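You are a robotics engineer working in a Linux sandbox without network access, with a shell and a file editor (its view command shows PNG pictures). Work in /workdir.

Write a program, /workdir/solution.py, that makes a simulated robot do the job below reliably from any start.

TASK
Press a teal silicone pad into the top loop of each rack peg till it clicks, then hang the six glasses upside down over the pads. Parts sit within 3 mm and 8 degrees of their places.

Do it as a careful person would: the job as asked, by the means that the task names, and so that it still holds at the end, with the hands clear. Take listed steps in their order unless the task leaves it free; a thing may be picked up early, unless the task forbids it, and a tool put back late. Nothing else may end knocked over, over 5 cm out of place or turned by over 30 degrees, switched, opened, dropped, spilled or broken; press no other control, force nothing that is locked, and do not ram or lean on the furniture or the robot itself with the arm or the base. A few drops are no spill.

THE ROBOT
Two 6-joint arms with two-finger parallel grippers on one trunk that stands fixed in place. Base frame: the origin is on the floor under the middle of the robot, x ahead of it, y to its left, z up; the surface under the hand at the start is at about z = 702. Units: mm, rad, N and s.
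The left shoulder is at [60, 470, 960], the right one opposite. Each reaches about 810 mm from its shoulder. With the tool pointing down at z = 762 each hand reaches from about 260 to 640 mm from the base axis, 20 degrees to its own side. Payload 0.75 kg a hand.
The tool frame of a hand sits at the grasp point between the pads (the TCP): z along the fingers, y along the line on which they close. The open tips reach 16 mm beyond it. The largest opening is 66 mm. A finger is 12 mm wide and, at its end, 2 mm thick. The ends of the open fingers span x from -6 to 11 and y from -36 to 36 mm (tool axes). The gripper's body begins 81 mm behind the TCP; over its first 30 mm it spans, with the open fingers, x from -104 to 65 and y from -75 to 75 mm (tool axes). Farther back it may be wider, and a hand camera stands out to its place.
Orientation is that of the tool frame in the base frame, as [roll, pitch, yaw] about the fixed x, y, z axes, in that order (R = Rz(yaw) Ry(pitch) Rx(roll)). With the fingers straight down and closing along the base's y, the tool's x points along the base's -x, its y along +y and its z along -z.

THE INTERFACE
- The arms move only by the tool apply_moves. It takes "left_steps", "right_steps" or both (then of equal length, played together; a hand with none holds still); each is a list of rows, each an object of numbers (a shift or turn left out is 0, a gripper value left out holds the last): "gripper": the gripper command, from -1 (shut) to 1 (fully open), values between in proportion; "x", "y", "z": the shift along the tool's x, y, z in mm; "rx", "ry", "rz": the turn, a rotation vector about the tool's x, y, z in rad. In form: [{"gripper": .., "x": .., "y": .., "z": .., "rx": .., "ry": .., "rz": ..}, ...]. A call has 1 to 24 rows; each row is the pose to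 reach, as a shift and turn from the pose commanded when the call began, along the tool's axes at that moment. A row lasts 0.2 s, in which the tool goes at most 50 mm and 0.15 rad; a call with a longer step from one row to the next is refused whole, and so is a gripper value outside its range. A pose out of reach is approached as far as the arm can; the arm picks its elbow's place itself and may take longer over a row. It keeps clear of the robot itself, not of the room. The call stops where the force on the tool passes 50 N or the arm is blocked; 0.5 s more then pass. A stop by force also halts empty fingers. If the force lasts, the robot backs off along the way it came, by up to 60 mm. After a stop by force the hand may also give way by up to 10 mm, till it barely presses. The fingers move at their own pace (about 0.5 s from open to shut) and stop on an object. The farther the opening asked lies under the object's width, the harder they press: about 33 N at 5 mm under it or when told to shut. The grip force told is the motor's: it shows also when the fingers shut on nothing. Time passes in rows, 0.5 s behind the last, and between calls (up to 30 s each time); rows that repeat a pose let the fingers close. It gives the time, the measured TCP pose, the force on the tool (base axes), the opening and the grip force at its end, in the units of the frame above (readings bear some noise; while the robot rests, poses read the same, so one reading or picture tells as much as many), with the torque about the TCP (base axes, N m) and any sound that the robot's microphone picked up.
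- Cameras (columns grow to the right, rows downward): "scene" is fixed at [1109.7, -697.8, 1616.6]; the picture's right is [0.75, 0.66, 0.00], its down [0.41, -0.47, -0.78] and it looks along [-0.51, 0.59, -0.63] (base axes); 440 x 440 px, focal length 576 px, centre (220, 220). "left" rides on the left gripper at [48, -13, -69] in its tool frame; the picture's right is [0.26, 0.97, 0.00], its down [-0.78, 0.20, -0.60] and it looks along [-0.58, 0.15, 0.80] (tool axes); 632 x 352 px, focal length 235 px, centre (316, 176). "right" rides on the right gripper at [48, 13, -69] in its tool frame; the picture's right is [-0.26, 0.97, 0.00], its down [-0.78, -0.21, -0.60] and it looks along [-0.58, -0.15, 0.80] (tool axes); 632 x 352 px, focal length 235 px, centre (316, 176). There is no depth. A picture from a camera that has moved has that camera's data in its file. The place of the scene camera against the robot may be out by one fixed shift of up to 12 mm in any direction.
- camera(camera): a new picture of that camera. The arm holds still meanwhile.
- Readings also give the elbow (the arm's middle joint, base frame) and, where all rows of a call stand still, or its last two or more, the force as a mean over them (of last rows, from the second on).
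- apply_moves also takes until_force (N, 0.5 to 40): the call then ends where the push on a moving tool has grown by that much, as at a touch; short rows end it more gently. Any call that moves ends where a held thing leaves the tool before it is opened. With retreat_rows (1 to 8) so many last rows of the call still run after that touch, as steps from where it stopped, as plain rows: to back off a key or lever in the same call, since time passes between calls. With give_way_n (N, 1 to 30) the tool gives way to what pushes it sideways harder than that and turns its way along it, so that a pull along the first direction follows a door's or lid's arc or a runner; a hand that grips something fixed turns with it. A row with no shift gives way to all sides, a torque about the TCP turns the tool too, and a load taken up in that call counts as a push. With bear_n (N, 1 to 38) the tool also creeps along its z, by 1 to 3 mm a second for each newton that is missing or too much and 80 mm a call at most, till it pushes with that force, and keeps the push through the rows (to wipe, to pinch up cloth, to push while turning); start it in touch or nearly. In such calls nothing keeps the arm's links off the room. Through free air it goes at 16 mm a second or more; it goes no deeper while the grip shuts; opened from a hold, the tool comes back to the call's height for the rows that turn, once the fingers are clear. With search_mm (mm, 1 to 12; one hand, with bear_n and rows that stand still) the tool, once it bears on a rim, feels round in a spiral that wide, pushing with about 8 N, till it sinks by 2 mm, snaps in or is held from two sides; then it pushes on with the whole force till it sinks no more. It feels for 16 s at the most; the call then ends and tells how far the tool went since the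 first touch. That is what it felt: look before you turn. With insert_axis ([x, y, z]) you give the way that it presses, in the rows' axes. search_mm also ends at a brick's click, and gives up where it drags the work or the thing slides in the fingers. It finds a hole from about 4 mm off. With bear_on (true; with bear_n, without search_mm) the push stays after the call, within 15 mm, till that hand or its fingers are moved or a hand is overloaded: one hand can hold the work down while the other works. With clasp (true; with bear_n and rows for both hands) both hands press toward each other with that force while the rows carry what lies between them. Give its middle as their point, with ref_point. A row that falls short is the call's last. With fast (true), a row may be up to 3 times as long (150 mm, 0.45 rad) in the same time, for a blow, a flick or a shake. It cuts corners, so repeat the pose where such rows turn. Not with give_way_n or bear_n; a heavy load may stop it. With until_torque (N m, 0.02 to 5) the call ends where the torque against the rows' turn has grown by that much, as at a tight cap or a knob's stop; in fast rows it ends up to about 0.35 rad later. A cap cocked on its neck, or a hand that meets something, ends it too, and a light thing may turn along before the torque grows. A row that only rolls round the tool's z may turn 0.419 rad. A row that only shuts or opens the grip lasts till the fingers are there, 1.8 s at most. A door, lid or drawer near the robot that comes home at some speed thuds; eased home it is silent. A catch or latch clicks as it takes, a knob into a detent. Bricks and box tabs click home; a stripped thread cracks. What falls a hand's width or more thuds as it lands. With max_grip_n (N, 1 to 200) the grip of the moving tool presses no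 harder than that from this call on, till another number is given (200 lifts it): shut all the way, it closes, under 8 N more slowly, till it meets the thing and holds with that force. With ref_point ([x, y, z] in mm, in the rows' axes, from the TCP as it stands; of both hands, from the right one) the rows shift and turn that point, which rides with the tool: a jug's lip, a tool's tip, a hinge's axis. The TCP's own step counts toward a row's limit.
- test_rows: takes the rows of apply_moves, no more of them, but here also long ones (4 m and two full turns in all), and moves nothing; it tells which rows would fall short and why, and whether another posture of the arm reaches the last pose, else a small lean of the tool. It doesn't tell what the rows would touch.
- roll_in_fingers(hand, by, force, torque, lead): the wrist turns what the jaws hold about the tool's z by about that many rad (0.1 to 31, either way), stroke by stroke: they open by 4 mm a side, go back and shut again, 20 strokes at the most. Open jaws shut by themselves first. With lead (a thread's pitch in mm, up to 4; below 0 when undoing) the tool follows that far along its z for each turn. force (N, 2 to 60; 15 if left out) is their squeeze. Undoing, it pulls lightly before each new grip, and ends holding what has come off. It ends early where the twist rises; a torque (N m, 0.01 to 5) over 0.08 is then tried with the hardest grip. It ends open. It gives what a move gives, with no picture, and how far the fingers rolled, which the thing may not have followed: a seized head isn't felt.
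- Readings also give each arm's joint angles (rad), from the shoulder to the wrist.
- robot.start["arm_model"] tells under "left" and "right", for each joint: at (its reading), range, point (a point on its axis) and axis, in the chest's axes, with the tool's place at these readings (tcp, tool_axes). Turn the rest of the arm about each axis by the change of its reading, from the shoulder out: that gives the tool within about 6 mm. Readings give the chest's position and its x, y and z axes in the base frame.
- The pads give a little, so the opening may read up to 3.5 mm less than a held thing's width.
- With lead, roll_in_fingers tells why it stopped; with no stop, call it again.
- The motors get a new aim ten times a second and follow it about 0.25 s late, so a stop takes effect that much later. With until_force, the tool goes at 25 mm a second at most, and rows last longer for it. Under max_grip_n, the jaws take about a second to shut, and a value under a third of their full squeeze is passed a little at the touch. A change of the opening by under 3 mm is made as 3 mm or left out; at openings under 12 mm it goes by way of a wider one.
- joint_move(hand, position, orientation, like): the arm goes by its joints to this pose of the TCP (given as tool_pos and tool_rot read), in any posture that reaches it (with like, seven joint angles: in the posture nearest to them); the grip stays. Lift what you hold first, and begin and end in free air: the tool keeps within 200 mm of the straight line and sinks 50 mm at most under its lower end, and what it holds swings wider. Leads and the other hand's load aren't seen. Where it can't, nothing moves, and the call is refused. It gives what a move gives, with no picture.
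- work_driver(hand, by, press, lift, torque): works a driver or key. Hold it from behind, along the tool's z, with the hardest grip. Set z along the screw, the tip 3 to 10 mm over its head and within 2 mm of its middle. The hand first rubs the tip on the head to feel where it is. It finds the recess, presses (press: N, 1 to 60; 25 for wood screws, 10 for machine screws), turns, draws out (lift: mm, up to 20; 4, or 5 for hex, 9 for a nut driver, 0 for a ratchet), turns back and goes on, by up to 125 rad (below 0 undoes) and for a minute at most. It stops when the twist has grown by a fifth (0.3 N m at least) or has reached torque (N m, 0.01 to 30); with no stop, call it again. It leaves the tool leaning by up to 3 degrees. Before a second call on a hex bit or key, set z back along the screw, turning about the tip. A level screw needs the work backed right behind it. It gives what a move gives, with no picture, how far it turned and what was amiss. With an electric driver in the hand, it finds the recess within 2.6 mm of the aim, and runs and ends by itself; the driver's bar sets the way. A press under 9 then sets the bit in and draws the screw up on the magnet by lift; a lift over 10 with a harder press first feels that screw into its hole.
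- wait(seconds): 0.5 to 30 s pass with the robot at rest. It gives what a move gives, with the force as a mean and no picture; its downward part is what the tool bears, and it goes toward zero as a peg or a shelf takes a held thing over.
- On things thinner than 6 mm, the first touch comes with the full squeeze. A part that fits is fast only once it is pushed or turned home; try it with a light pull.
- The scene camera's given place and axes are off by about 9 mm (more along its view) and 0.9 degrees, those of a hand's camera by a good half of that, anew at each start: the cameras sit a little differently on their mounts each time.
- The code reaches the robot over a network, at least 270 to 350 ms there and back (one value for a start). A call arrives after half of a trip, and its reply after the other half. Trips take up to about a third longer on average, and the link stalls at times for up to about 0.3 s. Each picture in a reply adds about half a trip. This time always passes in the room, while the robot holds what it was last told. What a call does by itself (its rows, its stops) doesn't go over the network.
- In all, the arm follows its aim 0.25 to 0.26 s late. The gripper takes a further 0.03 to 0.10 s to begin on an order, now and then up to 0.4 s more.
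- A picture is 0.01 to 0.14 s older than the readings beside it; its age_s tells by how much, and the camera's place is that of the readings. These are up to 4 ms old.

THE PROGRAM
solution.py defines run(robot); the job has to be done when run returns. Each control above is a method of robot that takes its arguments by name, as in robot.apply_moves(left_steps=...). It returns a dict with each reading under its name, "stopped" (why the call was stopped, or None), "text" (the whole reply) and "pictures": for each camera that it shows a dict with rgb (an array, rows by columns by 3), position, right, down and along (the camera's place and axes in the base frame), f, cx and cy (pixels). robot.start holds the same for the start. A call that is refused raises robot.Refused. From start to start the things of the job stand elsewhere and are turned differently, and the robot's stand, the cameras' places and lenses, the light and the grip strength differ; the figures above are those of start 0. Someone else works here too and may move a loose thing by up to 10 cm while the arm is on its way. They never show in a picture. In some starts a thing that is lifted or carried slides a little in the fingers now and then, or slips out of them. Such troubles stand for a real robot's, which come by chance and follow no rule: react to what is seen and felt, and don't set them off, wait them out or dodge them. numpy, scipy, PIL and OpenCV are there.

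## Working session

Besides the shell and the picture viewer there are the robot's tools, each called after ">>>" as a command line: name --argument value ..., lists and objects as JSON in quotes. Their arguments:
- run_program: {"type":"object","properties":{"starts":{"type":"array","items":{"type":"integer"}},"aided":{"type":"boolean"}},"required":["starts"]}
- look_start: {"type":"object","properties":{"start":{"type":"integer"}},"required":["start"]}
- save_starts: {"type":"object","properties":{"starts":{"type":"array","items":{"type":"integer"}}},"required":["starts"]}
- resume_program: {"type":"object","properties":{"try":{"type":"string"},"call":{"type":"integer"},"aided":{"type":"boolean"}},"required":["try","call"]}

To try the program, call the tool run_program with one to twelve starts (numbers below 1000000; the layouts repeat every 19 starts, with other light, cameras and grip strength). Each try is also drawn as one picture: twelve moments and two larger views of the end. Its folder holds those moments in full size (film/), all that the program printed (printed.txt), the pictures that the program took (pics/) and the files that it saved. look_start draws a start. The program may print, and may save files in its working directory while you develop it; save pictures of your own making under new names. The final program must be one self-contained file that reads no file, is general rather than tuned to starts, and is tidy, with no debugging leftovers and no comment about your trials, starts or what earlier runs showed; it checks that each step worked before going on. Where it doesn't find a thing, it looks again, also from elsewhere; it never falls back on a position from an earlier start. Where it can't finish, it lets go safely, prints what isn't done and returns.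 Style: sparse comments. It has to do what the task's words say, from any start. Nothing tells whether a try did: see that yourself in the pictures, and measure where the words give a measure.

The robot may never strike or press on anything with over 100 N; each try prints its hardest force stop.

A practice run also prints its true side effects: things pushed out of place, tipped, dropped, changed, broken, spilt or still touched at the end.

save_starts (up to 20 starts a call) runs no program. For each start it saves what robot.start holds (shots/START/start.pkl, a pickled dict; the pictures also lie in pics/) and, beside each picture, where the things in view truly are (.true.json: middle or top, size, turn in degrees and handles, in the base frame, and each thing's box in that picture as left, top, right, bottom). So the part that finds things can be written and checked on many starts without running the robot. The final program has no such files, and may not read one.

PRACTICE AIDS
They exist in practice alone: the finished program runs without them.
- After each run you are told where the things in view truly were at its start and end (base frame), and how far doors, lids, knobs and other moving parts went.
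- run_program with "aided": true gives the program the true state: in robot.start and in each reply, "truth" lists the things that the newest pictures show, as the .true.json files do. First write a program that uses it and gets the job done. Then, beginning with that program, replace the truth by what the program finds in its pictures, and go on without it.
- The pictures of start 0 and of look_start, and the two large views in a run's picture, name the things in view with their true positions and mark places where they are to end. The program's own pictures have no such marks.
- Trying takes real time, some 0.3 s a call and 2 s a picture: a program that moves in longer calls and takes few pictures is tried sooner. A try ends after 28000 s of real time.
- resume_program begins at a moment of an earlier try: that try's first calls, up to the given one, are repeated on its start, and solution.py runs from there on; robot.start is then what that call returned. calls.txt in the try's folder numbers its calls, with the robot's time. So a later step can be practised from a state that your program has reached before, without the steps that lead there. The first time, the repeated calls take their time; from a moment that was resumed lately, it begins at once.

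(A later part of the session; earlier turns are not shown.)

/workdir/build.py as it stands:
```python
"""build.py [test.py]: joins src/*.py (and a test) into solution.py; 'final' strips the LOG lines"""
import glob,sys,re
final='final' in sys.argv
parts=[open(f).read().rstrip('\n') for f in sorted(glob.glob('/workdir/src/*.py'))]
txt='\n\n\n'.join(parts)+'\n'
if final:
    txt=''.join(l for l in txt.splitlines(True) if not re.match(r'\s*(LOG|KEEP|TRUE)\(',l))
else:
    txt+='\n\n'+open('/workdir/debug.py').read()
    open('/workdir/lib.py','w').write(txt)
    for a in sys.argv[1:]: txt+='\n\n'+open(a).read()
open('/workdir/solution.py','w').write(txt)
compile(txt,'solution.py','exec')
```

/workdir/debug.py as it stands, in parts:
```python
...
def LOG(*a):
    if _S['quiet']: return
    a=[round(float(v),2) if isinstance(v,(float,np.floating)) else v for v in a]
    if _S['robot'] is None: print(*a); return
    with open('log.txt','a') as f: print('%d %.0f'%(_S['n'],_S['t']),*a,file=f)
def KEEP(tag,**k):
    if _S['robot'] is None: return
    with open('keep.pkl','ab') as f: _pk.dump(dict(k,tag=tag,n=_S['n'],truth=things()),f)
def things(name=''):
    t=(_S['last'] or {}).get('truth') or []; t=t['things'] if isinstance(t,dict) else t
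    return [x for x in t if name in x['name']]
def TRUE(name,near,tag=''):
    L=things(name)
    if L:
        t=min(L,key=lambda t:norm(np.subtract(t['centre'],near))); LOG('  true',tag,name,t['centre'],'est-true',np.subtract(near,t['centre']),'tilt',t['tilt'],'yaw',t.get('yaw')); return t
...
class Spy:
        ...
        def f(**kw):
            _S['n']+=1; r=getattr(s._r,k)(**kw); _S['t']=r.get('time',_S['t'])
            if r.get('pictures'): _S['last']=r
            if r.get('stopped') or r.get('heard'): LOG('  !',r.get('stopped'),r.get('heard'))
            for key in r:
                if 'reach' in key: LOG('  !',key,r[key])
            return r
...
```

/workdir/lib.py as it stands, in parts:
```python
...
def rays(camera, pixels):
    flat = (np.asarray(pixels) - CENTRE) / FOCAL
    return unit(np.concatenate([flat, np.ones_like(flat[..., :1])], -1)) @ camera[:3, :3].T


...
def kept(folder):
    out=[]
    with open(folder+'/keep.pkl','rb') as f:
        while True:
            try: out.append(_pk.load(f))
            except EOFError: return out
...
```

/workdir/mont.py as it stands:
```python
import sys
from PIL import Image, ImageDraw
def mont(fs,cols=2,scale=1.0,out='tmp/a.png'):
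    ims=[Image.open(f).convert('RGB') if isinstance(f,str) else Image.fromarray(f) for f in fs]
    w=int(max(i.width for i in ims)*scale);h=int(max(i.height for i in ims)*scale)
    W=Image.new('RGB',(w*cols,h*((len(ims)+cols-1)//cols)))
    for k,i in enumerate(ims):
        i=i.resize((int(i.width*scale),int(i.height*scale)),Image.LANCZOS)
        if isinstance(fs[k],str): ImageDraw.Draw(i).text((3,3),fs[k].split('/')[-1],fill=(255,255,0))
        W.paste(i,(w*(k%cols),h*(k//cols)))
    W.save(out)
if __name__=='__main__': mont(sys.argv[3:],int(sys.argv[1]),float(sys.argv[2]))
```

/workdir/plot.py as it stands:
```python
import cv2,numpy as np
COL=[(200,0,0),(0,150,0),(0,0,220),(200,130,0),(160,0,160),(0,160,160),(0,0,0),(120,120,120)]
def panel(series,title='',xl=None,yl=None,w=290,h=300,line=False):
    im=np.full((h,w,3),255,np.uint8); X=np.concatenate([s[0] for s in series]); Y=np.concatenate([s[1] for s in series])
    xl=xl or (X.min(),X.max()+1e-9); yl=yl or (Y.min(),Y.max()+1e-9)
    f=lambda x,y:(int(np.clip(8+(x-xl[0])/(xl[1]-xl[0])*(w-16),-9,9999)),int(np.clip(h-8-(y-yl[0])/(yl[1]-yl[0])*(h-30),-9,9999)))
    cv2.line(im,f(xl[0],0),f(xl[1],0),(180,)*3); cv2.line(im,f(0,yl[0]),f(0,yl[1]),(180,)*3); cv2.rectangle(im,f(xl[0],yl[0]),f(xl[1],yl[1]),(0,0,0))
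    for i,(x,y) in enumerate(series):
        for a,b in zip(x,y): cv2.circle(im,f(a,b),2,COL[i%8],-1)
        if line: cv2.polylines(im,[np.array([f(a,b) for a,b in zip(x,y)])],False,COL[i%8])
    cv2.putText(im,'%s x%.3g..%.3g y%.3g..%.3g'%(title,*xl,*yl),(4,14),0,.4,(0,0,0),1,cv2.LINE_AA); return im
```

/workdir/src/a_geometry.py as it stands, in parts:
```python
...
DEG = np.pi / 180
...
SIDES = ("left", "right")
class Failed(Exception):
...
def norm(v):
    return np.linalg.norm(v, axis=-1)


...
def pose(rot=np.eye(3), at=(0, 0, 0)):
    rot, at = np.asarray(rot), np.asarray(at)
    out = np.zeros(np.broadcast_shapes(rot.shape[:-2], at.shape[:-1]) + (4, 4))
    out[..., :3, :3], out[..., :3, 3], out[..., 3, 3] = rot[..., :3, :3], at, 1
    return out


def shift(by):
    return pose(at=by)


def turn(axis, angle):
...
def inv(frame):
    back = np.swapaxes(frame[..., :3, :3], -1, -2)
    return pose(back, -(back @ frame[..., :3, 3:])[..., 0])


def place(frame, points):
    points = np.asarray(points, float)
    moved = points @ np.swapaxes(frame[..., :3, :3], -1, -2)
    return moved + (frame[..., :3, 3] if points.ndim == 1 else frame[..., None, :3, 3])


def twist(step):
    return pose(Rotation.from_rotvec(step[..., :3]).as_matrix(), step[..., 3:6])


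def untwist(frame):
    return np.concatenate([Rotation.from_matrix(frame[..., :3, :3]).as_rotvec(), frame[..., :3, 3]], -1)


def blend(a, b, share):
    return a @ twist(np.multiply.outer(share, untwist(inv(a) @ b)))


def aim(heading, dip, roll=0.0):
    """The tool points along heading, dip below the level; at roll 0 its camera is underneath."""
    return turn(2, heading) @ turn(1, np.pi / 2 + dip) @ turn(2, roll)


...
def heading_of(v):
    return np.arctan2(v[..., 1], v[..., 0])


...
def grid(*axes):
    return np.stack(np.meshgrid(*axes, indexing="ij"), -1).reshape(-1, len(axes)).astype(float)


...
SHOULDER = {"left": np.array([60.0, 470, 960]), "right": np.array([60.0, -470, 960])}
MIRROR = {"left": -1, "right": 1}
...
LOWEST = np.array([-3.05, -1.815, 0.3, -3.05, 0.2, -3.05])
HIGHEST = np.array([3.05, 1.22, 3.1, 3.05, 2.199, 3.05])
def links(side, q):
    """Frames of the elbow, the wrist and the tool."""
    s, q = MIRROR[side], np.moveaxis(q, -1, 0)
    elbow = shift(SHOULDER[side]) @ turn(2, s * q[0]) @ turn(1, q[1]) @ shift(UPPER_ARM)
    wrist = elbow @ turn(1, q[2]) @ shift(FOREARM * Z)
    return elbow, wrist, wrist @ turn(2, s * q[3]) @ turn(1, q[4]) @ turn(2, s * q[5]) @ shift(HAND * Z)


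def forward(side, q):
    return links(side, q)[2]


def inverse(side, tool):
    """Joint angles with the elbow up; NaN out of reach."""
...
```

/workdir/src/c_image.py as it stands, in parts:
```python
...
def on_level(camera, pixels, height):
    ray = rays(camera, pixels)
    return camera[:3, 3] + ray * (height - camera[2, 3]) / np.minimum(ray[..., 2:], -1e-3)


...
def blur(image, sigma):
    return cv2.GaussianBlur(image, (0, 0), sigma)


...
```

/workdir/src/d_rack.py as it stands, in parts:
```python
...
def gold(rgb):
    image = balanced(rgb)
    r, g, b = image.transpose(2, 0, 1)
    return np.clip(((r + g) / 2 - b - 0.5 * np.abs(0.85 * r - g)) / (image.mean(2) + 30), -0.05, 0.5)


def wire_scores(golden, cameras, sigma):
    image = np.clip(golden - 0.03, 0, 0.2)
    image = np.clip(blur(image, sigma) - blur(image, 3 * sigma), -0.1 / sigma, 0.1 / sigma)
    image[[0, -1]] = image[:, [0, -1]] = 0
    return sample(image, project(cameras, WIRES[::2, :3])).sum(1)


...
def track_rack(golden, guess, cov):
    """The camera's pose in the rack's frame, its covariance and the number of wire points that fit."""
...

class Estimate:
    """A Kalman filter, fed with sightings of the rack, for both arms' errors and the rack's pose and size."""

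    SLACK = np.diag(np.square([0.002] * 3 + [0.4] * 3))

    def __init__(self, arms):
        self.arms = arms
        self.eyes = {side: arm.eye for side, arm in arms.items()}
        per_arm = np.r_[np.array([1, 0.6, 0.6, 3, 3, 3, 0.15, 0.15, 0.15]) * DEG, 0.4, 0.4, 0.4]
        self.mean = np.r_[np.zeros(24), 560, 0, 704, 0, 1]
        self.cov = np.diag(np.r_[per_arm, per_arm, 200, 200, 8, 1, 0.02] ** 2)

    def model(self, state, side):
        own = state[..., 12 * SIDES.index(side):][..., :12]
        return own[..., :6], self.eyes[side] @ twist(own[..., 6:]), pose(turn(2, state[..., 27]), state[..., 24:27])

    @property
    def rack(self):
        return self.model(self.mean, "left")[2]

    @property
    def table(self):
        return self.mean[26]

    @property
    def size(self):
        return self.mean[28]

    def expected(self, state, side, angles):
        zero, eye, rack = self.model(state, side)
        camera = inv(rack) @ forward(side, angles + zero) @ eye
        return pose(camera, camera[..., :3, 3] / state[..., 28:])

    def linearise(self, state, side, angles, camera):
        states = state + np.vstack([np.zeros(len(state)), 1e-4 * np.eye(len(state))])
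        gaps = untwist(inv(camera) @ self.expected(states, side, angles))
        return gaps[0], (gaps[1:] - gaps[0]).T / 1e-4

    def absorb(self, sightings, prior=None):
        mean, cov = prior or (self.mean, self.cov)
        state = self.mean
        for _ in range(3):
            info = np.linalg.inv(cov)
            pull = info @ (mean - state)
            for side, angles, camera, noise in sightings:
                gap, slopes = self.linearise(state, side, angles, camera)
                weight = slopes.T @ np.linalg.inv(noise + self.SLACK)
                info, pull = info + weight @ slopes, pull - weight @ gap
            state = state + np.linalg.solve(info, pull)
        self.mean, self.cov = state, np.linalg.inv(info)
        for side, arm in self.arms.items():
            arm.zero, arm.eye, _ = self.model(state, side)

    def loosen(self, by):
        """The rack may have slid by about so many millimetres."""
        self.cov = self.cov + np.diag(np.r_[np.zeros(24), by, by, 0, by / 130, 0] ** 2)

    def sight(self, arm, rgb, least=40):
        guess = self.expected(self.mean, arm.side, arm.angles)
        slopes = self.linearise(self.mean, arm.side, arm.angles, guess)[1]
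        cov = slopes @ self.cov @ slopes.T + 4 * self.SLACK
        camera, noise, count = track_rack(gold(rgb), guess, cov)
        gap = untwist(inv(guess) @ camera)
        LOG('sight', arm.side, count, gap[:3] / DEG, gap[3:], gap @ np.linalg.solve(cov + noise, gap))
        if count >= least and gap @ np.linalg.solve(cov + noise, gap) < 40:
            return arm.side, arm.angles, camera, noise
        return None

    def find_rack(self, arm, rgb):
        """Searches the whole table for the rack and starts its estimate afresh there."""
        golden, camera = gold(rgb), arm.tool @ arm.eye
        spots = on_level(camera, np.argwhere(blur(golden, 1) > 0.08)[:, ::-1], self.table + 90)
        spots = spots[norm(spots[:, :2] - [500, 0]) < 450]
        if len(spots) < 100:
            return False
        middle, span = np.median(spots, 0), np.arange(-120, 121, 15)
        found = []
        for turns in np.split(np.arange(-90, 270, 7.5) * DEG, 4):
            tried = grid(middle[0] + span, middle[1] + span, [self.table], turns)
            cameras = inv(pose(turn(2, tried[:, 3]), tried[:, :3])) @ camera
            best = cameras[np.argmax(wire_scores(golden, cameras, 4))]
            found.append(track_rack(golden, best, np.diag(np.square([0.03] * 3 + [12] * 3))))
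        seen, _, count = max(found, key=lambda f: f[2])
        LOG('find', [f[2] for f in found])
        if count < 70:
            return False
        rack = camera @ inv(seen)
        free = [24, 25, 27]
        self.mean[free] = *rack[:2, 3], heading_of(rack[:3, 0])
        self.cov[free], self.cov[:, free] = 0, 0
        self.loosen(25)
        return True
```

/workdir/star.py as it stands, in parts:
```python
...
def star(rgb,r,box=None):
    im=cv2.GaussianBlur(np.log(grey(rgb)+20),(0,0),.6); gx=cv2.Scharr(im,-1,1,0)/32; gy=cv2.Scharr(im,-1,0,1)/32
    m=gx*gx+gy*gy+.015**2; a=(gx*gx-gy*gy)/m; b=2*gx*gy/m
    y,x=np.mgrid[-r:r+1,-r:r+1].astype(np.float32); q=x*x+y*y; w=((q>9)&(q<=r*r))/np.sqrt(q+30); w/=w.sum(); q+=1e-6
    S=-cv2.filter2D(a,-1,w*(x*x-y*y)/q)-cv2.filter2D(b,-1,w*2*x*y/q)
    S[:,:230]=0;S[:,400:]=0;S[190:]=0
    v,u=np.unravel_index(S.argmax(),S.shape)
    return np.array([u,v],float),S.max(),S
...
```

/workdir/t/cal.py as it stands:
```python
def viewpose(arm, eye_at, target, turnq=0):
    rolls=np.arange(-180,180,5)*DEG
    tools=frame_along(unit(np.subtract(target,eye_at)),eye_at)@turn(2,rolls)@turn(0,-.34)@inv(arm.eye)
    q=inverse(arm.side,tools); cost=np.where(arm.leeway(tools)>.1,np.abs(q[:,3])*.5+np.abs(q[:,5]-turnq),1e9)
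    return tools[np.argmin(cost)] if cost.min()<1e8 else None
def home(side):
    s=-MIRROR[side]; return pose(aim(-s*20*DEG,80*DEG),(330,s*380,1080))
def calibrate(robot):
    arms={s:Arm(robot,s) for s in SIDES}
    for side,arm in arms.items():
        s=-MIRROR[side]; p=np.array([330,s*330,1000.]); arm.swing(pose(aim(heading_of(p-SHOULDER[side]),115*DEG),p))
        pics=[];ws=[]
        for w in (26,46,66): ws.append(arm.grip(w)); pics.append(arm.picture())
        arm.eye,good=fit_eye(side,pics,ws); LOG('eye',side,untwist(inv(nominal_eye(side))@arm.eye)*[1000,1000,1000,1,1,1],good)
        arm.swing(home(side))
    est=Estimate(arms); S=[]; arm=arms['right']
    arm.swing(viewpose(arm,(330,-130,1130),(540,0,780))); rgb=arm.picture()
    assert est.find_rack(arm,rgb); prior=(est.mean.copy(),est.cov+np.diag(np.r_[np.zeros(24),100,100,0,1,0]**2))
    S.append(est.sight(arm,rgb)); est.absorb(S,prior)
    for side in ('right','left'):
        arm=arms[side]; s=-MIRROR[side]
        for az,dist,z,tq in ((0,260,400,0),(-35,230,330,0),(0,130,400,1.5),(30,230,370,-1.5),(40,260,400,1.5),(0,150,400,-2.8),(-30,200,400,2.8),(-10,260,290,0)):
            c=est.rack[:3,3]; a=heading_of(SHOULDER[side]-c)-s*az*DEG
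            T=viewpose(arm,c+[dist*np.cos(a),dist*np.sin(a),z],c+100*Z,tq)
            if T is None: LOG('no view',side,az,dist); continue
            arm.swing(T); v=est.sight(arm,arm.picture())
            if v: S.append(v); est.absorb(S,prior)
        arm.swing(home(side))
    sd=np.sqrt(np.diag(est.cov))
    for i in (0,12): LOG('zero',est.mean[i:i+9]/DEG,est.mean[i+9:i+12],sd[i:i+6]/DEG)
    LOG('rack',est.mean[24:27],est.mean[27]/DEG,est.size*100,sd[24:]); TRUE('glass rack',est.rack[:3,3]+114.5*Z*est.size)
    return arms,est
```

```bash
cd /workdir && cat > src/b_arm.py <<'E'
# ---- Arms

OPEN = 66.0
TIP = np.array([2.8, 0, 16])


def nominal_eye(side):
    s = -MIRROR[side]
    u, _, v = np.linalg.svd([[0.256 * s, -0.7757, -0.5768], [0.967, 0.2054 * s, 0.1528 * s], [0, -0.5968, 0.8025]])
    return pose(u @ v, [48, -13.1 * s, -69.6 - 0.8 * s])


class Arm:
    """Moves in true coordinates: it allows for its mount, its joints' zero errors, their sag and their sticking."""

    def __init__(self, robot, side):
        self.robot, self.side = robot, side
        self.zero, self.mount, self.eye = np.zeros(6), np.eye(4), nominal_eye(side)
        self.lean = np.zeros(6)
        self.heard = ""
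        self.read(robot.start)
        self.goal = self.q

    def read(self, reply):
        told = np.delete(reply[self.side + "_joint angles"], 2)
        tool = pose(Rotation.from_euler("xyz", reply[self.side + "_tool_rot"]).as_matrix(),
                    reply[self.side + "_tool_pos"])
        fine = inverse(self.side, pose(blend(tool, links(self.side, told)[2], 0.5), tool[:3, 3]))
        self.q = fine if np.abs(fine - told).max() < 0.02 else told
        self.width = reply[self.side + "_width"]
        self.force = np.array(reply[self.side + "_force"])
        self.stopped = reply.get("stopped")
        self.heard += str(reply.get("heard", ""))

    def forward(self, q):
        return self.mount @ links(self.side, q + self.zero)[2]

    def inverse(self, tool):
        return inverse(self.side, inv(self.mount) @ tool) - self.zero

    @property
    def tool(self):
        return self.forward(self.q)

    @property
    def camera(self):
        return self.tool @ self.eye

    def leeway(self, tools):
        """How far the joints stay from their limits at these poses; negative out of reach."""
        q = self.inverse(tools)
        return np.nan_to_num(np.minimum(q - LOWEST, HIGHEST - q).min(-1), nan=-1.0)

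    def friction(self, q):
        reach = norm((links(self.side, q)[1][:3, 3] - SHOULDER[self.side])[:2])
        play = np.array([5.5, max(0.027 * reach - 2, 3), 7.5, 2, 2.5, 4.5])
        return play * 0.85e-3, np.array([0, 0.027 * reach + 2, 13, 0, 0, 0]) * 1e-3

    def follow(self, path, loaded=False, rest=2, width=None, **options):
        """Plays joint angles as rows. A loaded arm keeps its spring tension from the last move."""
        path = list(path) + [path[-1]] * rest
        if not loaded:
            self.goal = self.q
        for first in range(0, len(path), 24):
            origin = inv(links(self.side, self.goal + self.lean - self.friction(self.goal)[1])[2])
            rows = []
            for q in path[first:first + 24]:
                play, sag = self.friction(q)
                self.lean, self.goal = np.clip(self.lean + 12 * (q - self.goal), -play, play), q
                step = untwist(origin @ links(self.side, q + self.lean - sag)[2])
                rows.append(dict(zip(("rx", "ry", "rz", "x", "y", "z"), step.tolist())))
            if width is not None:
                rows[0]["gripper"] = float(2 * width / OPEN - 1)
            self.read(self.robot.apply_moves(**{self.side + "_steps": rows}, **options))
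            if self.stopped:
                self.goal = self.q
                return False
        return True

    def pace(self, dense, speed):
        """Rows along a finely sampled joint path, eased at both ends; speed in mm/s."""
        if not np.abs(np.diff(dense, axis=0)).max() < 0.6:
            raise Failed(f"the {self.side} arm can't reach")
        tools = self.forward(dense)
        steps = untwist(inv(tools[:-1]) @ tools[1:])
        along = np.r_[0, np.cumsum(np.maximum(norm(steps[:, 3:]), 340 * norm(steps[:, :3])) + 1e-6)]
        for count in itertools.count(1):
            rate = np.minimum(np.minimum(np.arange(1, count + 1), np.arange(count, 0, -1)) / 3, 1)
            if rate.sum() * speed * 0.2 >= along[-1]:
                at = np.cumsum(rate) / rate.sum() * along[-1]
                return np.stack([np.interp(at, along, joint) for joint in dense.T], -1)

    def straight(self, *tools):
        return np.vstack([self.inverse(blend(a, b, np.linspace(0, 1, 16))) for a, b in zip(tools, tools[1:])])

    def curved(self, *tools):
        stops = [self.q] + [self.inverse(tool) for tool in tools]
        return np.vstack([np.linspace(a, b, 24) for a, b in zip(stops, stops[1:])])

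    def line(self, *tools, speed=120, loaded=False, **options):
        start = self.forward(self.goal if loaded else self.q)
        return self.follow(self.pace(self.straight(start, *tools), speed), loaded, **options)

    def swing(self, *tools, speed=200, **options):
        return self.follow(self.pace(self.curved(*tools), speed), **options)

    def settle(self, tool, within=0.8, point=TIP, tries=6):
        """Brings a point of the tool to its place; the wrist, which sticks least, does the last bit."""
        target = place(tool, point)
        for left in range(tries, -1, -1):
            now = self.tool
            miss = target - place(now, point)
            LOG('    settle', miss @ now[:3, :3]) if VERBOSE else 0
            if norm(miss @ now[:3, :3] / within) < 1 or not left:
                break
            if norm(miss) > 4 or norm(untwist(inv(now) @ tool)[:3]) > 1.5 * DEG:
                self.line(tool, speed=40)
            else:
                ease = 1e-3 * np.array([0.25, 0.12, 0.2, 1, 1, 0.1])
                rates = (place(self.forward(self.q + np.diag(ease)), point) - place(now, point)).T
                self.follow([self.q + ease * (rates.T @ np.linalg.solve(rates @ rates.T + 2e-4 * np.eye(3), miss))])
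        return norm(miss)

    def grip(self, width, force=200, loaded=False):
        self.follow([self.goal if loaded else self.q], loaded, 3, width, max_grip_n=force)
        return self.width

    def picture(self):
        return np.asarray(self.robot.camera(camera=self.side)["pictures"][self.side]["rgb"], np.uint8)
E
python - <<'E'
import re
p='/workdir/src/a_geometry.py'; s=open(p).read()
s=s.replace('''def forward(side, q):
    return links(side, q)[2]


''',''); open(p,'w').write(s)
p='/workdir/src/d_rack.py'; s=open(p).read()
s=s[:s.index('class Estimate:')]+'''class Estimate:
    """A Kalman filter, fed with sightings of the rack, for its pose and size and for both arms' errors."""

    SLACK = np.diag(np.square([0.002] * 3 + [0.5] * 3))

    def __init__(self, arms):
        self.arms = arms
        self.eyes = {side: arm.eye for side, arm in arms.items()}
        zero = np.array([1, 0.6, 0.6, 3, 3, 3]) * DEG
        mount, eye = [0.007, 0.007, 1e-4, 2, 2, 1.5], [0.0025] * 3 + [0.4] * 3
        self.mean = np.r_[560, 0, 704, 0, 1, np.zeros(36)]
        self.cov = np.diag(np.r_[200, 200, 8, 1, 0.02, np.tile(np.r_[zero, mount, eye], 2)] ** 2)

    @property
    def rack(self):
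        return pose(turn(2, self.mean[3]), self.mean[:3])

    @property
    def table(self):
        return self.mean[2]

    @property
    def size(self):
        return self.mean[4]

    def errors(self, state, side):
        own, shoulder = state[..., 5 + 18 * SIDES.index(side):], shift(SHOULDER[side])
        return own[..., :6], shoulder @ twist(own[..., 6:]) @ inv(shoulder), self.eyes[side] @ twist(own[..., 12:])

    def expected(self, state, side, q):
        zero, mount, eye = self.errors(state, side)
        camera = inv(pose(turn(2, state[..., 3]), state[..., :3])) @ mount @ links(side, q + zero)[2] @ eye
        return pose(camera, camera[..., :3, 3] / state[..., 4:5])

    def linearise(self, state, side, q, camera):
        states = state + np.vstack([np.zeros(len(state)), 1e-4 * np.eye(len(state))])
        gaps = untwist(inv(camera) @ self.expected(states, side, q))
        return gaps[0], (gaps[1:] - gaps[0]).T / 1e-4

    def absorb(self, sightings, prior=None):
        mean, cov = prior or (self.mean, self.cov)
        state = self.mean
        for _ in range(3):
            info = np.linalg.inv(cov)
            pull = info @ (mean - state)
            for side, q, camera, noise in sightings:
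                gap, slopes = self.linearise(state, side, q, camera)
                weight = slopes.T @ np.linalg.inv(noise + self.SLACK)
                info, pull = info + weight @ slopes, pull - weight @ gap
            state = state + np.linalg.solve(info, pull)
        self.mean, self.cov = state, np.linalg.inv(info)
        for side, arm in self.arms.items():
            arm.zero, arm.mount, arm.eye = self.errors(state, side)

    def loosen(self, by):
        """The rack may have slid by about so many millimetres."""
        self.cov = self.cov + np.diag(np.r_[by, by, 0, by / 130, np.zeros(37)] ** 2)

    def sight(self, arm, rgb, least=40):
        guess = self.expected(self.mean, arm.side, arm.q)
        slopes = self.linearise(self.mean, arm.side, arm.q, guess)[1]
        cov = slopes @ self.cov @ slopes.T + 4 * self.SLACK
        camera, noise, count = track_rack(gold(rgb), guess, cov)
        gap = untwist(inv(guess) @ camera)
        LOG('sight', arm.side, count, gap[:3] / DEG, gap[3:], gap @ np.linalg.solve(cov + noise, gap))
        if count >= least and gap @ np.linalg.solve(cov + noise, gap) < 40:
            return arm.side, arm.q, camera, noise
        return None

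    def find_rack(self, arm, rgb):
        """Searches the whole table for the rack and starts its estimate afresh there."""
        golden, camera = gold(rgb), arm.camera
        spots = on_level(camera, np.argwhere(blur(golden, 1) > 0.08)[:, ::-1], self.table + 90)
        spots = spots[norm(spots[:, :2] - [500, 0]) < 450]
        if len(spots) < 100:
            return False
        middle, span = np.median(spots, 0), np.arange(-120, 121, 15)
        found = []
        for turns in np.split(np.arange(-90, 270, 7.5) * DEG, 4):
            tried = grid(middle[0] + span, middle[1] + span, [self.table], turns)
            cameras = inv(pose(turn(2, tried[:, 3]), tried[:, :3])) @ camera
            best = cameras[np.argmax(wire_scores(golden, cameras, 4))]
            found.append(track_rack(golden, best, np.diag(np.square([0.03] * 3 + [12] * 3))))
        seen, _, count = max(found, key=lambda f: f[2])
        LOG('find', [f[2] for f in found])
        if count < 70:
            return False
        rack, free = camera @ inv(seen), [0, 1, 3]
        self.mean[free] = *rack[:2, 3], heading_of(rack[:3, 0])
        self.cov[free], self.cov[:, free] = 0, 0
        self.loosen(25)
        return True
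'''
open(p,'w').write(s)
p='/workdir/t/cal.py'; s=open(p).read()
s=s.replace('inverse(arm.side,tools)','arm.inverse(tools)').replace('np.r_[np.zeros(24),100,100,0,1,0]','np.r_[100,100,0,1,np.zeros(37)]')
s=s[:s.index('    sd=np.sqrt')]+'''    for i in (5,23): LOG('zero',est.mean[i:i+8]/DEG,est.mean[i+9:i+12],est.mean[i+12:i+15]/DEG,est.mean[i+15:i+18])
    LOG('rack',est.mean[:3],est.mean[3]/DEG,est.size*100); robot.camera(camera='scene'); t=TRUE('glass rack',est.rack[:3,3]+114.5*Z*est.size)
    est.W=est.rack@inv(pose(turn(2,(t['yaw']+90)*DEG),(*t['centre'][:2],t['foot_top_z'][0])))
    _pk.dump((est.eyes,est.mean,est.cov,est.W),open('cal.pkl','wb'))
    return arms,est
def restore(robot,f):
    robot.start=robot.wait(seconds=.5); arms={s:Arm(robot,s) for s in SIDES}; est=Estimate(arms)
    est.eyes,est.mean,est.cov,est.W=_pk.load(open('/workdir/runs/%s/cal.pkl'%f,'rb')); est.absorb([])
    return arms,est
def near(est,name,p):
    L=things(name) or [dict(centre=[0,0,0],tilt=-1)]; t=min(L,key=lambda t:norm(place(est.W,t['centre'])-p)); return place(est.W,t['centre']),t['tilt']
def PT(side,p,el,roll=0,daz=0): return pose(aim(heading_of(np.array(p)-SHOULDER[side])+daz*DEG,el*DEG,roll*DEG),p)
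'''
open(p,'w').write(s)
E
echo "VERBOSE=False" >> debug.py
cat > t/e1.py <<'E'
def run(robot):
    robot=Spy(robot); robot.start=robot.wait(seconds=.5); a=Arm(robot,'right'); a.line(shift(150*Z)@a.tool); l=Arm(robot,'left'); l.swing(home('left')); a.swing(home('right')); robot.start=robot.wait(seconds=.5)
    arms,est=calibrate(robot); a=arms['right']
    g,t=near(est,'embossed',(292,-164,760)); LOG(g,t)
    T=PT('right',g+52*Z,90)@shift(-TIP)
    global VERBOSE; VERBOSE=True
    for d in (100,40,12):
        a.swing(shift(d*Z)@T); a.settle(shift(d*Z)@T,.6); rgb=a.picture(); KEEP('foot',rgb=rgb,tool=a.tool,eye=a.eye,g=g)
E
python build.py t/cal.py t/e1.py
```

```text
(no output)
```

>>> resume_program --try "014_start1" --call 65 --aided true

```text
start 1: the program crashed; ended at 251 s after 72 calls; force stops 0; side effects: none; picture: runs/024_start1/film.png
truly, at the start (base frame, mm): embossed glass middle [371.0, 392.0, 764.0], turned 136.0 degrees; embossed glass middle [561.0, 312.0, 764.0], turned 93.0 degrees; embossed glass middle [418.0, 177.0, 764.0], turned 144.0 degrees; embossed glass middle [552.0, 142.0, 764.0], turned 24.0 degrees; embossed glass middle [695.0, 306.0, 764.0], turned 107.0 degrees; embossed glass middle [699.0, 152.0, 764.0], turned 84.0 degrees; silicone pad middle [366.0, -76.0, 720.0], turned -110.0 degrees; silicone pad middle [368.0, -395.0, 720.0], turned 88.0 degrees; silicone pad middle [212.0, -242.0, 720.0], turned -22.0 degrees; silicone pad middle [454.0, -246.0, 720.0], turned 103.0 degrees; silicone pad middle [386.0, -332.0, 720.0], turned -69.0 degrees; silicone pad middle [396.0, -205.0, 720.0], turned -6.0 degrees; glass rack middle [546.0, -65.0, 826.0], turned -91.0 degrees; drip tray middle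 [546.0, -65.0, 720.0], turned -91.0 degrees; folded paper middle [516.0, -364.0, 717.0], its own corners [[521.0, -301.0, 725.0], [505.0, -426.0, 712.0], [512.0, -427.0, 712.0], [526.0, -301.0, 725.0]], 100% lying open; folded paper middle [618.0, -305.0, 719.0], its own corners [[554.0, -357.0, 720.0], [652.0, -313.0, 712.0], [620.0, -271.0, 712.0], [551.0, -353.0, 720.0]], 100% lying open
truly, at the end (base frame, mm): embossed glass middle [292.0, -164.0, 764.0], turned -136.0 degrees; embossed glass middle [561.0, 312.0, 764.0], turned 93.0 degrees; embossed glass middle [418.0, 177.0, 764.0], turned 144.0 degrees; embossed glass middle [552.0, 142.0, 764.0], turned 24.0 degrees; embossed glass middle [695.0, 306.0, 764.0], turned 107.0 degrees; embossed glass middle [699.0, 152.0, 764.0], turned 84.0 degrees; silicone pad middle [366.0, -76.0, 720.0], turned -110.0 degrees; silicone pad middle [368.0, -395.0, 720.0], turned 88.0 degrees; silicone pad middle [212.0, -242.0, 720.0], turned -22.0 degrees; silicone pad middle [454.0, -246.0, 720.0], turned 103.0 degrees; silicone pad middle [386.0, -332.0, 720.0], turned -69.0 degrees; silicone pad middle [396.0, -205.0, 720.0], turned -6.0 degrees; folded paper middle [516.0, -364.0, 717.0], its own corners [[521.0, -301.0, 725.0], [505.0, -426.0, 712.0], [512.0, -427.0, 712.0], [526.0, -301.0, 725.0]], 100% lying open; tea box flap middle [743.0, -377.0, 1001.0], turned to 127.9 degrees (shut 0.0, open 160.0); crisp box middle [425.0, -600.0, 736.0], turned -112.0 degrees; folded paper middle [560.0, -415.0, 715.0], its own corners [[579.0, -356.0, 712.0], [534.0, -472.0, 720.0], [541.0, -475.0, 719.0], [584.0, -358.0, 712.0]], 100% lying open
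truly, parts that move: tea box flap turns from 0 (shut) to 160 (open) degrees: 127.9 at the start, 127.9 to 127.9 on the way, 127.9 at the end
Traceback (most recent call last):
  File "solution.py", line 648, in run
    arms,est=calibrate(robot); a=arms['right']
             ~~~~~~~~~^^^^^^^
  File "solution.py", line 634, in calibrate
    est.W=est.rack@inv(pose(turn(2,(t['yaw']+90)*DEG),(*t['centre'][:2],t['foot_top_z'][0])))
                                    ~^^^^^^^
TypeError: 'NoneType' object is not subscriptable
```

```bash
cd /workdir && D=$(ls -d runs/* | tail -1); cat $D/log.txt; tail -2 $D/calls.txt | cut -c1-150
```

```text
12 92 eye left [-2.77  7.17 -0.07 -0.66 -1.49 -0.02] 0.99
20 105 eye right [ 2.77 -0.92 -3.15 -1.15 -1.41 -0.8 ] 0.91
23 112 find [196, 196, 152, 152]
23 112 sight right 199 [ 2.27 -0.63 -1.16] [10.12  3.73 17.57] 1.66
25 116 sight right 208 [-0.39  0.12 -0.08] [-1.29 -1.44 -1.73] 1.27
27 120 sight right 165 [ 0.27 -0.04  0.2 ] [0.22 1.4  0.8 ] 1.51
30 128 sight right 152 [-0.12  0.01 -0.13] [ 0.05  0.03 -0.78] 0.86
33 136 sight right 190 [-0.03  0.02  0.02] [-0.   -0.84 -0.2 ] 0.41
36 146 sight right 198 [-0.12 -0.13  0.29] [ 0.79 -0.26  1.49] 3.04
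40 160 sight right 172 [ 0.02  0.16 -0.02] [-0.82  0.89  0.15] 1.44
44 173 sight right 168 [ 0.02  0.09 -0.17] [-0.43  0.16  0.42] 0.85
46 178 sight right 185 [0.27 0.28 0.31] [-1.28  1.92 -0.15] 7.39
49 185 sight left 183 [-1.33 -0.33 -2.23] [-8.26 -4.38 -3.56] 1.21
51 188 sight left 150 [ 0.24 -0.1  -0.02] [ 1.1   1.64 -0.47] 2.03
53 194 sight left 137 [-0.35 -0.13 -0.07] [ 0.52 -0.69 -0.6 ] 1.91
56 202 sight left 169 [ 0.09 -0.05 -0.06] [ 0.03 -0.51  0.61] 0.68
59 212 sight left 193 [0.09 0.01 0.01] [-0.7   1.46  1.15] 2.1
63 225 sight left 143 [ 0.14 -0.03  0.09] [0.58 1.12 0.36] 1.42
67 238 sight left 130 [ 0.2  -0.36  0.16] [ 1.52  1.26 -0.03] 4.28
70 246 sight left 168 [-0.06 -0.1  -0.22] [ 0.88 -0.46  0.58] 1.84
71 251 zero [ 0.39 -0.12  0.24  1.11 -1.85  0.67 -0.04  0.19] [-0.27 -0.31  0.19] [ 0.04 -0.11 -0.13] [0.31 0.26 0.1 ]
71 251 zero [-0.68  0.31 -0.07 -0.53  2.07 -1.66  0.09  0.07] [ 0.27  0.32 -0.49] [0.05 0.1  0.09] [-0.16  0.23 -0.08]
71 251 rack [544.33 -72.41 712.46] -2.02 99.56
136 250.6 s apply_moves
137 250.9 s camera
```

```bash
cd /workdir && sed -i "s/robot.camera(camera='scene'); t=TRUE/t=TRUE/" t/cal.py && python build.py t/cal.py t/e1.py
```

```text
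(no output)
```

>>> resume_program --try "014_start1" --call 65 --aided true

```text
start 1: the program ran to its end; ended at 276 s after 89 calls; force stops 0; side effects: none; picture: runs/025_start1/film.png
truly, at the start (base frame, mm): embossed glass middle [371.0, 392.0, 764.0], turned 136.0 degrees; embossed glass middle [561.0, 312.0, 764.0], turned 93.0 degrees; embossed glass middle [418.0, 177.0, 764.0], turned 144.0 degrees; embossed glass middle [552.0, 142.0, 764.0], turned 24.0 degrees; embossed glass middle [695.0, 306.0, 764.0], turned 107.0 degrees; embossed glass middle [699.0, 152.0, 764.0], turned 84.0 degrees; silicone pad middle [366.0, -76.0, 720.0], turned -110.0 degrees; silicone pad middle [368.0, -395.0, 720.0], turned 88.0 degrees; silicone pad middle [212.0, -242.0, 720.0], turned -22.0 degrees; silicone pad middle [454.0, -246.0, 720.0], turned 103.0 degrees; silicone pad middle [386.0, -332.0, 720.0], turned -69.0 degrees; silicone pad middle [396.0, -205.0, 720.0], turned -6.0 degrees; glass rack middle [546.0, -65.0, 826.0], turned -91.0 degrees; drip tray middle [546.0, -65.0, 720.0], turned -91.0 degrees; folded paper middle [516.0, -364.0, 717.0], its own corners [[521.0, -301.0, 725.0], [505.0, -426.0, 712.0], [512.0, -427.0, 712.0], [526.0, -301.0, 725.0]], 100% lying open; folded paper middle [618.0, -305.0, 719.0], its own corners [[554.0, -357.0, 720.0], [652.0, -313.0, 712.0], [620.0, -271.0, 712.0], [551.0, -353.0, 720.0]], 100% lying open
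truly, at the end (base frame, mm): embossed glass middle [292.0, -164.0, 764.0], turned -136.0 degrees; embossed glass middle [561.0, 312.0, 764.0], turned 93.0 degrees; embossed glass middle [418.0, 177.0, 764.0], turned 144.0 degrees; embossed glass middle [552.0, 142.0, 764.0], turned 24.0 degrees; embossed glass middle [695.0, 306.0, 764.0], turned 107.0 degrees; embossed glass middle [699.0, 152.0, 764.0], turned 84.0 degrees; silicone pad middle [366.0, -76.0, 720.0], turned -110.0 degrees; silicone pad middle [368.0, -395.0, 720.0], turned 88.0 degrees; silicone pad middle [212.0, -242.0, 720.0], turned -22.0 degrees; silicone pad middle [454.0, -246.0, 720.0], turned 103.0 degrees; silicone pad middle [386.0, -332.0, 720.0], turned -69.0 degrees; silicone pad middle [396.0, -205.0, 720.0], turned -6.0 degrees; glass rack middle [546.0, -65.0, 826.0], turned -91.0 degrees; drip tray middle [546.0, -65.0, 720.0], turned -91.0 degrees; folded paper middle [516.0, -364.0, 717.0], its own corners [[521.0, -301.0, 725.0], [505.0, -426.0, 712.0], [512.0, -427.0, 712.0], [526.0, -301.0, 725.0]], 100% lying open; folded paper middle [618.0, -305.0, 719.0], its own corners [[554.0, -357.0, 720.0], [652.0, -313.0, 712.0], [620.0, -271.0, 712.0], [551.0, -353.0, 720.0]], 100% lying open
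truly, parts that move: tea box flap turns from 0 (shut) to 160 (open) degrees: 127.9 at the start, 127.9 to 127.9 on the way, 127.9 at the end
```

```bash
cd /workdir && D=$(ls -d runs/* | tail -1); tail -n +22 $D/log.txt; tail -2 $D/calls.txt | cut -c1-150; python mont.py 2 1.0 $(ls $D/pics/*right.png | tail -2)
```

```text
71 251 zero [-0.69  0.35 -0.17 -0.52  2.13 -1.67  0.14  0.12] [ 0.25  0.35 -0.53] [-0.03  0.06  0.06] [-0.12  0.13 -0.14]
71 251 rack [544.59 -71.96 712.49] -1.99 99.63
71 251   true  glass rack [546.0, -65.0, 826.0] est-true [-1.41 -6.96  0.56] tilt 0 yaw -91.0
71 251 [ 288.91 -166.53  764.49] 180
72 254     settle [-0.85  0.18 -0.39]
73 255     settle [1.53 0.25 1.23]
74 257     settle [-0.3  -0.01 -1.07]
75 258     settle [-0.39 -0.08  1.16]
76 260     settle [ 0.62  0.28 -0.94]
77 261     settle [-0.63 -1.    0.25]
78 262     settle [1.26 0.88 0.26]
80 265     settle [-0.04 -0.98 -0.67]
81 266     settle [-0.88 -0.04 -0.12]
82 268     settle [ 1.88  0.98 -0.25]
83 269     settle [ 0.   -1.27 -0.17]
84 271     settle [ 0.08  0.76 -0.06]
85 272     settle [-0.6  -0.42 -0.13]
86 274     settle [-0.71 -0.22 -0.13]
88 276     settle [ 0.16 -0.02  0.3 ]
153 275.8 s apply_moves
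154 276.1 s camera
```

View /workdir/tmp/a.png

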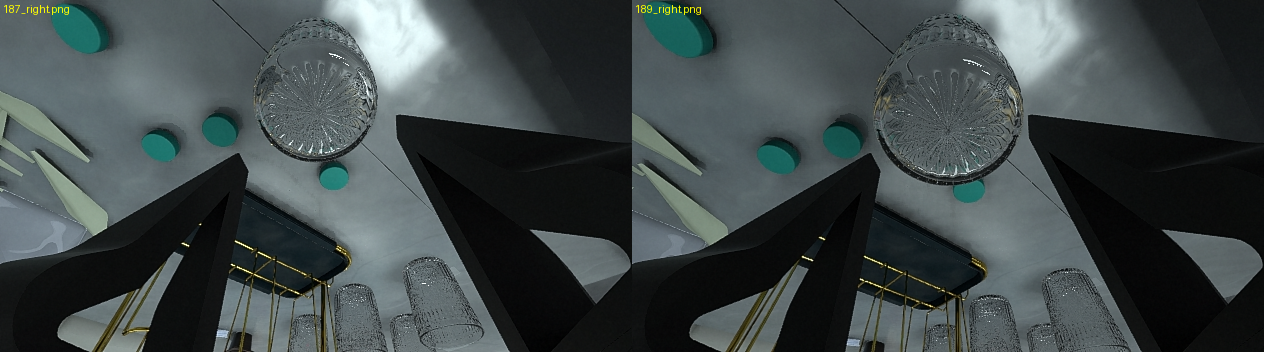

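```bash
cd /workdir && cat > t/o3.py <<'E'
import sys; sys.path.insert(0,'/workdir')
from star import star
from lib import *
K=kept('runs/025_start1'); A=0;b=0
for k,r in zip(K,(22,30,38)):
    uv,s,S=star(k['rgb'],r); C=k['tool']@k['eye']; d=rays(C,uv); P=np.eye(3)-np.outer(d,d); A=A+P; b=b+P@C[:3,3]; print(uv,s,on_level(C,uv,k['g'][2]+52),k['g'])
print(np.linalg.solve(A,b))
E
python t/o3.py
cat > t/e1.py <<'E'
def run(robot):
    robot=Spy(robot); arms,est=restore(robot,'025_start1'); a=arms['right']
    g=np.array([288.9,-166.5,764.5]); T=PT('right',g+52*Z,90)@shift(-TIP)
    rel=lambda: place(inv(T)@a.tool,TIP)-TIP
    a.grip(30); a.line(shift(-8*Z)@T,speed=6,until_force=3); LOG('touch',rel(),a.force); z0=rel()[2]
    a.line(shift(6*Z)@T,speed=30); a.grip(66); y=0
    for d in np.arange(-1,9,.8):
        a.line(T@shift([0,y,z0+d]),speed=10); r=rel(); f=a.force
        w=a.grip(56,4); r2=rel(); a.grip(66); LOG('d',r-z0*Z,f,'w',w,'then',r2-z0*Z,a.width)
        if w>60: y=r2[1]
    a.picture(); LOG(near(est,'embossed',g))
E
python build.py t/cal.py t/e1.py
```

```text
[317.  77.] 0.31062257 [ 288.1  -167.12  816.49] [ 288.91 -166.53  764.49]
[237. 150.] 0.23754519 [ 336.92 -189.6   816.49] [ 288.91 -166.53  764.49]
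[317. 130.] 0.2120141 [ 286.99 -167.39  816.49] [ 288.91 -166.53  764.49]
[ 261.5 -191.9  917.6]
```

>>> resume_program --try "025_start1" --call 154 --aided true

```text
start 1: the program ran to its end; ended at 361 s after 45 calls; force stops 0; side effects: glass is still touched; picture: runs/026_start1/film.png
truly, at the start (base frame, mm): embossed glass middle [371.0, 392.0, 764.0], turned 136.0 degrees; embossed glass middle [561.0, 312.0, 764.0], turned 93.0 degrees; embossed glass middle [418.0, 177.0, 764.0], turned 144.0 degrees; embossed glass middle [552.0, 142.0, 764.0], turned 24.0 degrees; embossed glass middle [695.0, 306.0, 764.0], turned 107.0 degrees; embossed glass middle [699.0, 152.0, 764.0], turned 84.0 degrees; silicone pad middle [366.0, -76.0, 720.0], turned -110.0 degrees; silicone pad middle [368.0, -395.0, 720.0], turned 88.0 degrees; silicone pad middle [212.0, -242.0, 720.0], turned -22.0 degrees; silicone pad middle [454.0, -246.0, 720.0], turned 103.0 degrees; silicone pad middle [386.0, -332.0, 720.0], turned -69.0 degrees; silicone pad middle [396.0, -205.0, 720.0], turned -6.0 degrees; glass rack middle [546.0, -65.0, 826.0], turned -91.0 degrees; drip tray middle [546.0, -65.0, 720.0], turned -91.0 degrees; folded paper middle [516.0, -364.0, 717.0], its own corners [[521.0, -301.0, 725.0], [505.0, -426.0, 712.0], [512.0, -427.0, 712.0], [526.0, -301.0, 725.0]], 100% lying open; folded paper middle [618.0, -305.0, 719.0], its own corners [[554.0, -357.0, 720.0], [652.0, -313.0, 712.0], [620.0, -271.0, 712.0], [551.0, -353.0, 720.0]], 100% lying open
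truly, at the end (base frame, mm): embossed glass middle [293.0, -164.0, 764.0], turned -137.0 degrees; embossed glass middle [561.0, 312.0, 764.0], turned 93.0 degrees; embossed glass middle [418.0, 177.0, 764.0], turned 144.0 degrees; embossed glass middle [552.0, 142.0, 764.0], turned 24.0 degrees; embossed glass middle [695.0, 306.0, 764.0], turned 107.0 degrees; embossed glass middle [699.0, 152.0, 764.0], turned 84.0 degrees; silicone pad middle [366.0, -76.0, 720.0], turned -110.0 degrees; silicone pad middle [368.0, -395.0, 720.0], turned 88.0 degrees; silicone pad middle [212.0, -242.0, 720.0], turned -22.0 degrees; silicone pad middle [454.0, -246.0, 720.0], turned 103.0 degrees; silicone pad middle [386.0, -332.0, 720.0], turned -69.0 degrees; silicone pad middle [396.0, -205.0, 720.0], turned -6.0 degrees; glass rack middle [546.0, -65.0, 826.0], turned -91.0 degrees; drip tray middle [546.0, -65.0, 720.0], turned -91.0 degrees; folded paper middle [516.0, -364.0, 717.0], its own corners [[521.0, -301.0, 725.0], [505.0, -426.0, 712.0], [512.0, -427.0, 712.0], [526.0, -301.0, 725.0]], 100% lying open; folded paper middle [618.0, -305.0, 719.0], its own corners [[554.0, -357.0, 720.0], [652.0, -313.0, 712.0], [620.0, -271.0, 712.0], [551.0, -353.0, 720.0]], 100% lying open
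```

```bash
cd /workdir && D=$(ls -d runs/* | tail -1); cat $D/log.txt
```

```text
3 283   ! stopped in row 12 (right hand): the force on the tool changed by as much as was asked; the commanded pose now lies on the row's line, as far along as the tool got None
3 283 touch [ 2.51 -0.66  1.66] [0.1 0.9 1.4]
8 293 d [-0.12  1.22 -2.32] [-1.3  0.2  2.5] w 57.0 then [-0.63  0.87 -2.09] 66.0
11 299 d [ 0.29 -0.1  -0.46] [-3.1 -4.7  2.4] w 57.0 then [ 0.17 -0.51 -0.59] 66.0
14 305 d [ 0.15 -0.56  1.73] [ 0.2 -1.6  2.2] w 58.5 then [-0.89  0.83  0.28] 65.3
17 311 d [-0.32  2.31  0.15] [-2.4  0.9  6.9] w 57.9 then [0.12 0.58 0.34] 65.7
20 316 d [-0.96  1.49  0.01] [-1.9  2.2 12.1] w 56.5 then [ 0.12 -0.38  0.26] 66.0
23 322 d [-0.07 -1.1   3.03] [-2.8 -4.5 -0.1] w 64.3 then [-0.15 -1.04  3.03] 64.3
26 327 d [-0.3  -1.12  3.03] [1.4 1.4 6. ] w 64.2 then [-0.3  -1.12  3.03] 64.2
29 332 d [-0.42 -1.38  3.15] [-0.5  0.7 12.3] w 64.2 then [-0.51 -1.32  3.16] 64.2
32 337 d [-0.71 -1.21  3.18] [ 0.5  1.5 13.6] w 64.2 then [-0.71 -1.21  3.18] 64.2
35 342 d [-0.79 -1.21  3.23] [-1.7 -1.6 19. ] w 64.1 then [-0.79 -1.21  3.23] 64.2
38 347 d [-0.81 -1.32  3.3 ] [ -8.8 -11.1  23. ] w 64.1 then [-0.81 -1.32  3.3 ] 64.1
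41 354 d [-0.85 -1.11  3.32] [-5.7 -7.1 30. ] w 64.3 then [-0.85 -1.11  3.42] 64.4
44 360 d [-1.51 -1.25  4.25] [ -7.4 -13.4  37. ] w 65.0 then [-1.51 -1.25  4.25] 66.0
45 360 (array([ 289.91, -166.55,  764.49]), 180)
```

```bash
cd /workdir && cat > t/e1.py <<'E'
def run(robot):
    robot=Spy(robot); a=Arm(robot,'right'); Arm(robot,'left').swing(home('left'))
    a.swing(PT('right',(430,-130,1000),85)); out=[]; rng=np.random.default_rng(1)
    def step(tag,dq,rows):
        q=a.q; s=untwist(inv(a.forward(q))@a.forward(q+dq*1e-3))
        a.read(robot.apply_moves(right_steps=[dict(zip(("rx","ry","rz","x","y","z"),(s*k).tolist())) for k in rows])); out.append((tag,dq,(a.q-q)*1e3))
    for j in range(5):
        for sg in (1,-1,1):
            for i in range(14): step(j,np.eye(6)[j]*sg*[2,3.5,3,1.5,1.5][j],[1,1,1])
    _pk.dump(out,open('o.pkl','wb'))
E
python build.py t/cal.py t/e1.py
```

```text
(no output)
```

>>> run_program --starts '[2]' --aided true

```text
start 2: the program ran to its end; ended at 308 s after 212 calls; force stops 0; side effects: none; picture: runs/027_start2/film.png
truly, at the start (base frame, mm): embossed glass middle [259.0, 490.0, 761.0], turned 22.0 degrees; embossed glass middle [445.0, 540.0, 761.0], turned -26.0 degrees; embossed glass middle [372.0, 335.0, 761.0], turned 56.0 degrees; embossed glass middle [343.0, 184.0, 761.0], turned 13.0 degrees; embossed glass middle [528.0, 464.0, 761.0], turned 91.0 degrees; embossed glass middle [675.0, 288.0, 761.0], turned 121.0 degrees; silicone pad middle [417.0, -72.0, 717.0], turned 109.0 degrees; silicone pad middle [513.0, -118.0, 717.0], turned 129.0 degrees; silicone pad middle [334.0, 44.0, 717.0], turned 163.0 degrees; silicone pad middle [454.0, -173.0, 717.0], turned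 102.0 degrees; silicone pad middle [593.0, -56.0, 717.0], turned -61.0 degrees; silicone pad middle [540.0, -197.0, 717.0], turned -145.0 degrees; glass rack middle [521.0, 138.0, 823.0], turned -72.0 degrees; drip tray middle [521.0, 138.0, 717.0], turned -72.0 degrees
truly, at the end (base frame, mm): embossed glass middle [259.0, 490.0, 761.0], turned 22.0 degrees; embossed glass middle [445.0, 540.0, 761.0], turned -26.0 degrees; embossed glass middle [372.0, 335.0, 761.0], turned 56.0 degrees; embossed glass middle [343.0, 184.0, 761.0], turned 13.0 degrees; embossed glass middle [528.0, 464.0, 761.0], turned 91.0 degrees; embossed glass middle [675.0, 288.0, 761.0], turned 121.0 degrees; silicone pad middle [417.0, -72.0, 717.0], turned 109.0 degrees; silicone pad middle [513.0, -118.0, 717.0], turned 129.0 degrees; silicone pad middle [334.0, 44.0, 717.0], turned 163.0 degrees; silicone pad middle [454.0, -173.0, 717.0], turned 102.0 degrees; silicone pad middle [593.0, -56.0, 717.0], turned -61.0 degrees; silicone pad middle [540.0, -197.0, 717.0], turned -145.0 degrees; folded paper middle [591.0, -154.0, 714.0], its own corners [[575.0, -93.0, 722.0], [601.0, -216.0, 709.0], [608.0, -215.0, 709.0], [581.0, -91.0, 722.0]], 100% lying open; glass rack middle [521.0, 138.0, 823.0], turned -72.0 degrees; folded paper middle [650.0, -188.0, 712.0], its own corners [[649.0, -126.0, 709.0], [645.0, -250.0, 717.0], [652.0, -250.0, 716.0], [654.0, -126.0, 709.0]], 100% lying open; folded paper middle [659.0, -167.0, 717.0], its own corners [[598.0, -174.0, 715.0], [691.0, -184.0, 714.0], [689.0, -148.0, 712.0], [598.0, -168.0, 714.0]], 100% lying open
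```

```bash
cd /workdir && python - <<'E'
from lib import *
from plot import panel
from mont import mont
import glob,pickle
O=pickle.load(open(sorted(glob.glob('runs/*/o.pkl'))[-1],'rb'))
ims=[]
for j in range(5):
    c=np.cumsum([o[1] for o in O if o[0]==j],0); q=np.cumsum([o[2] for o in O if o[0]==j],0); n=np.arange(len(c))
    ims.append(panel([(n,q[:,k]) for k in range(6)]+[(n,c[:,j])],'j%d'%j,w=400,h=280,line=True))
mont(ims,3)
E
```

```text
(no output)
```

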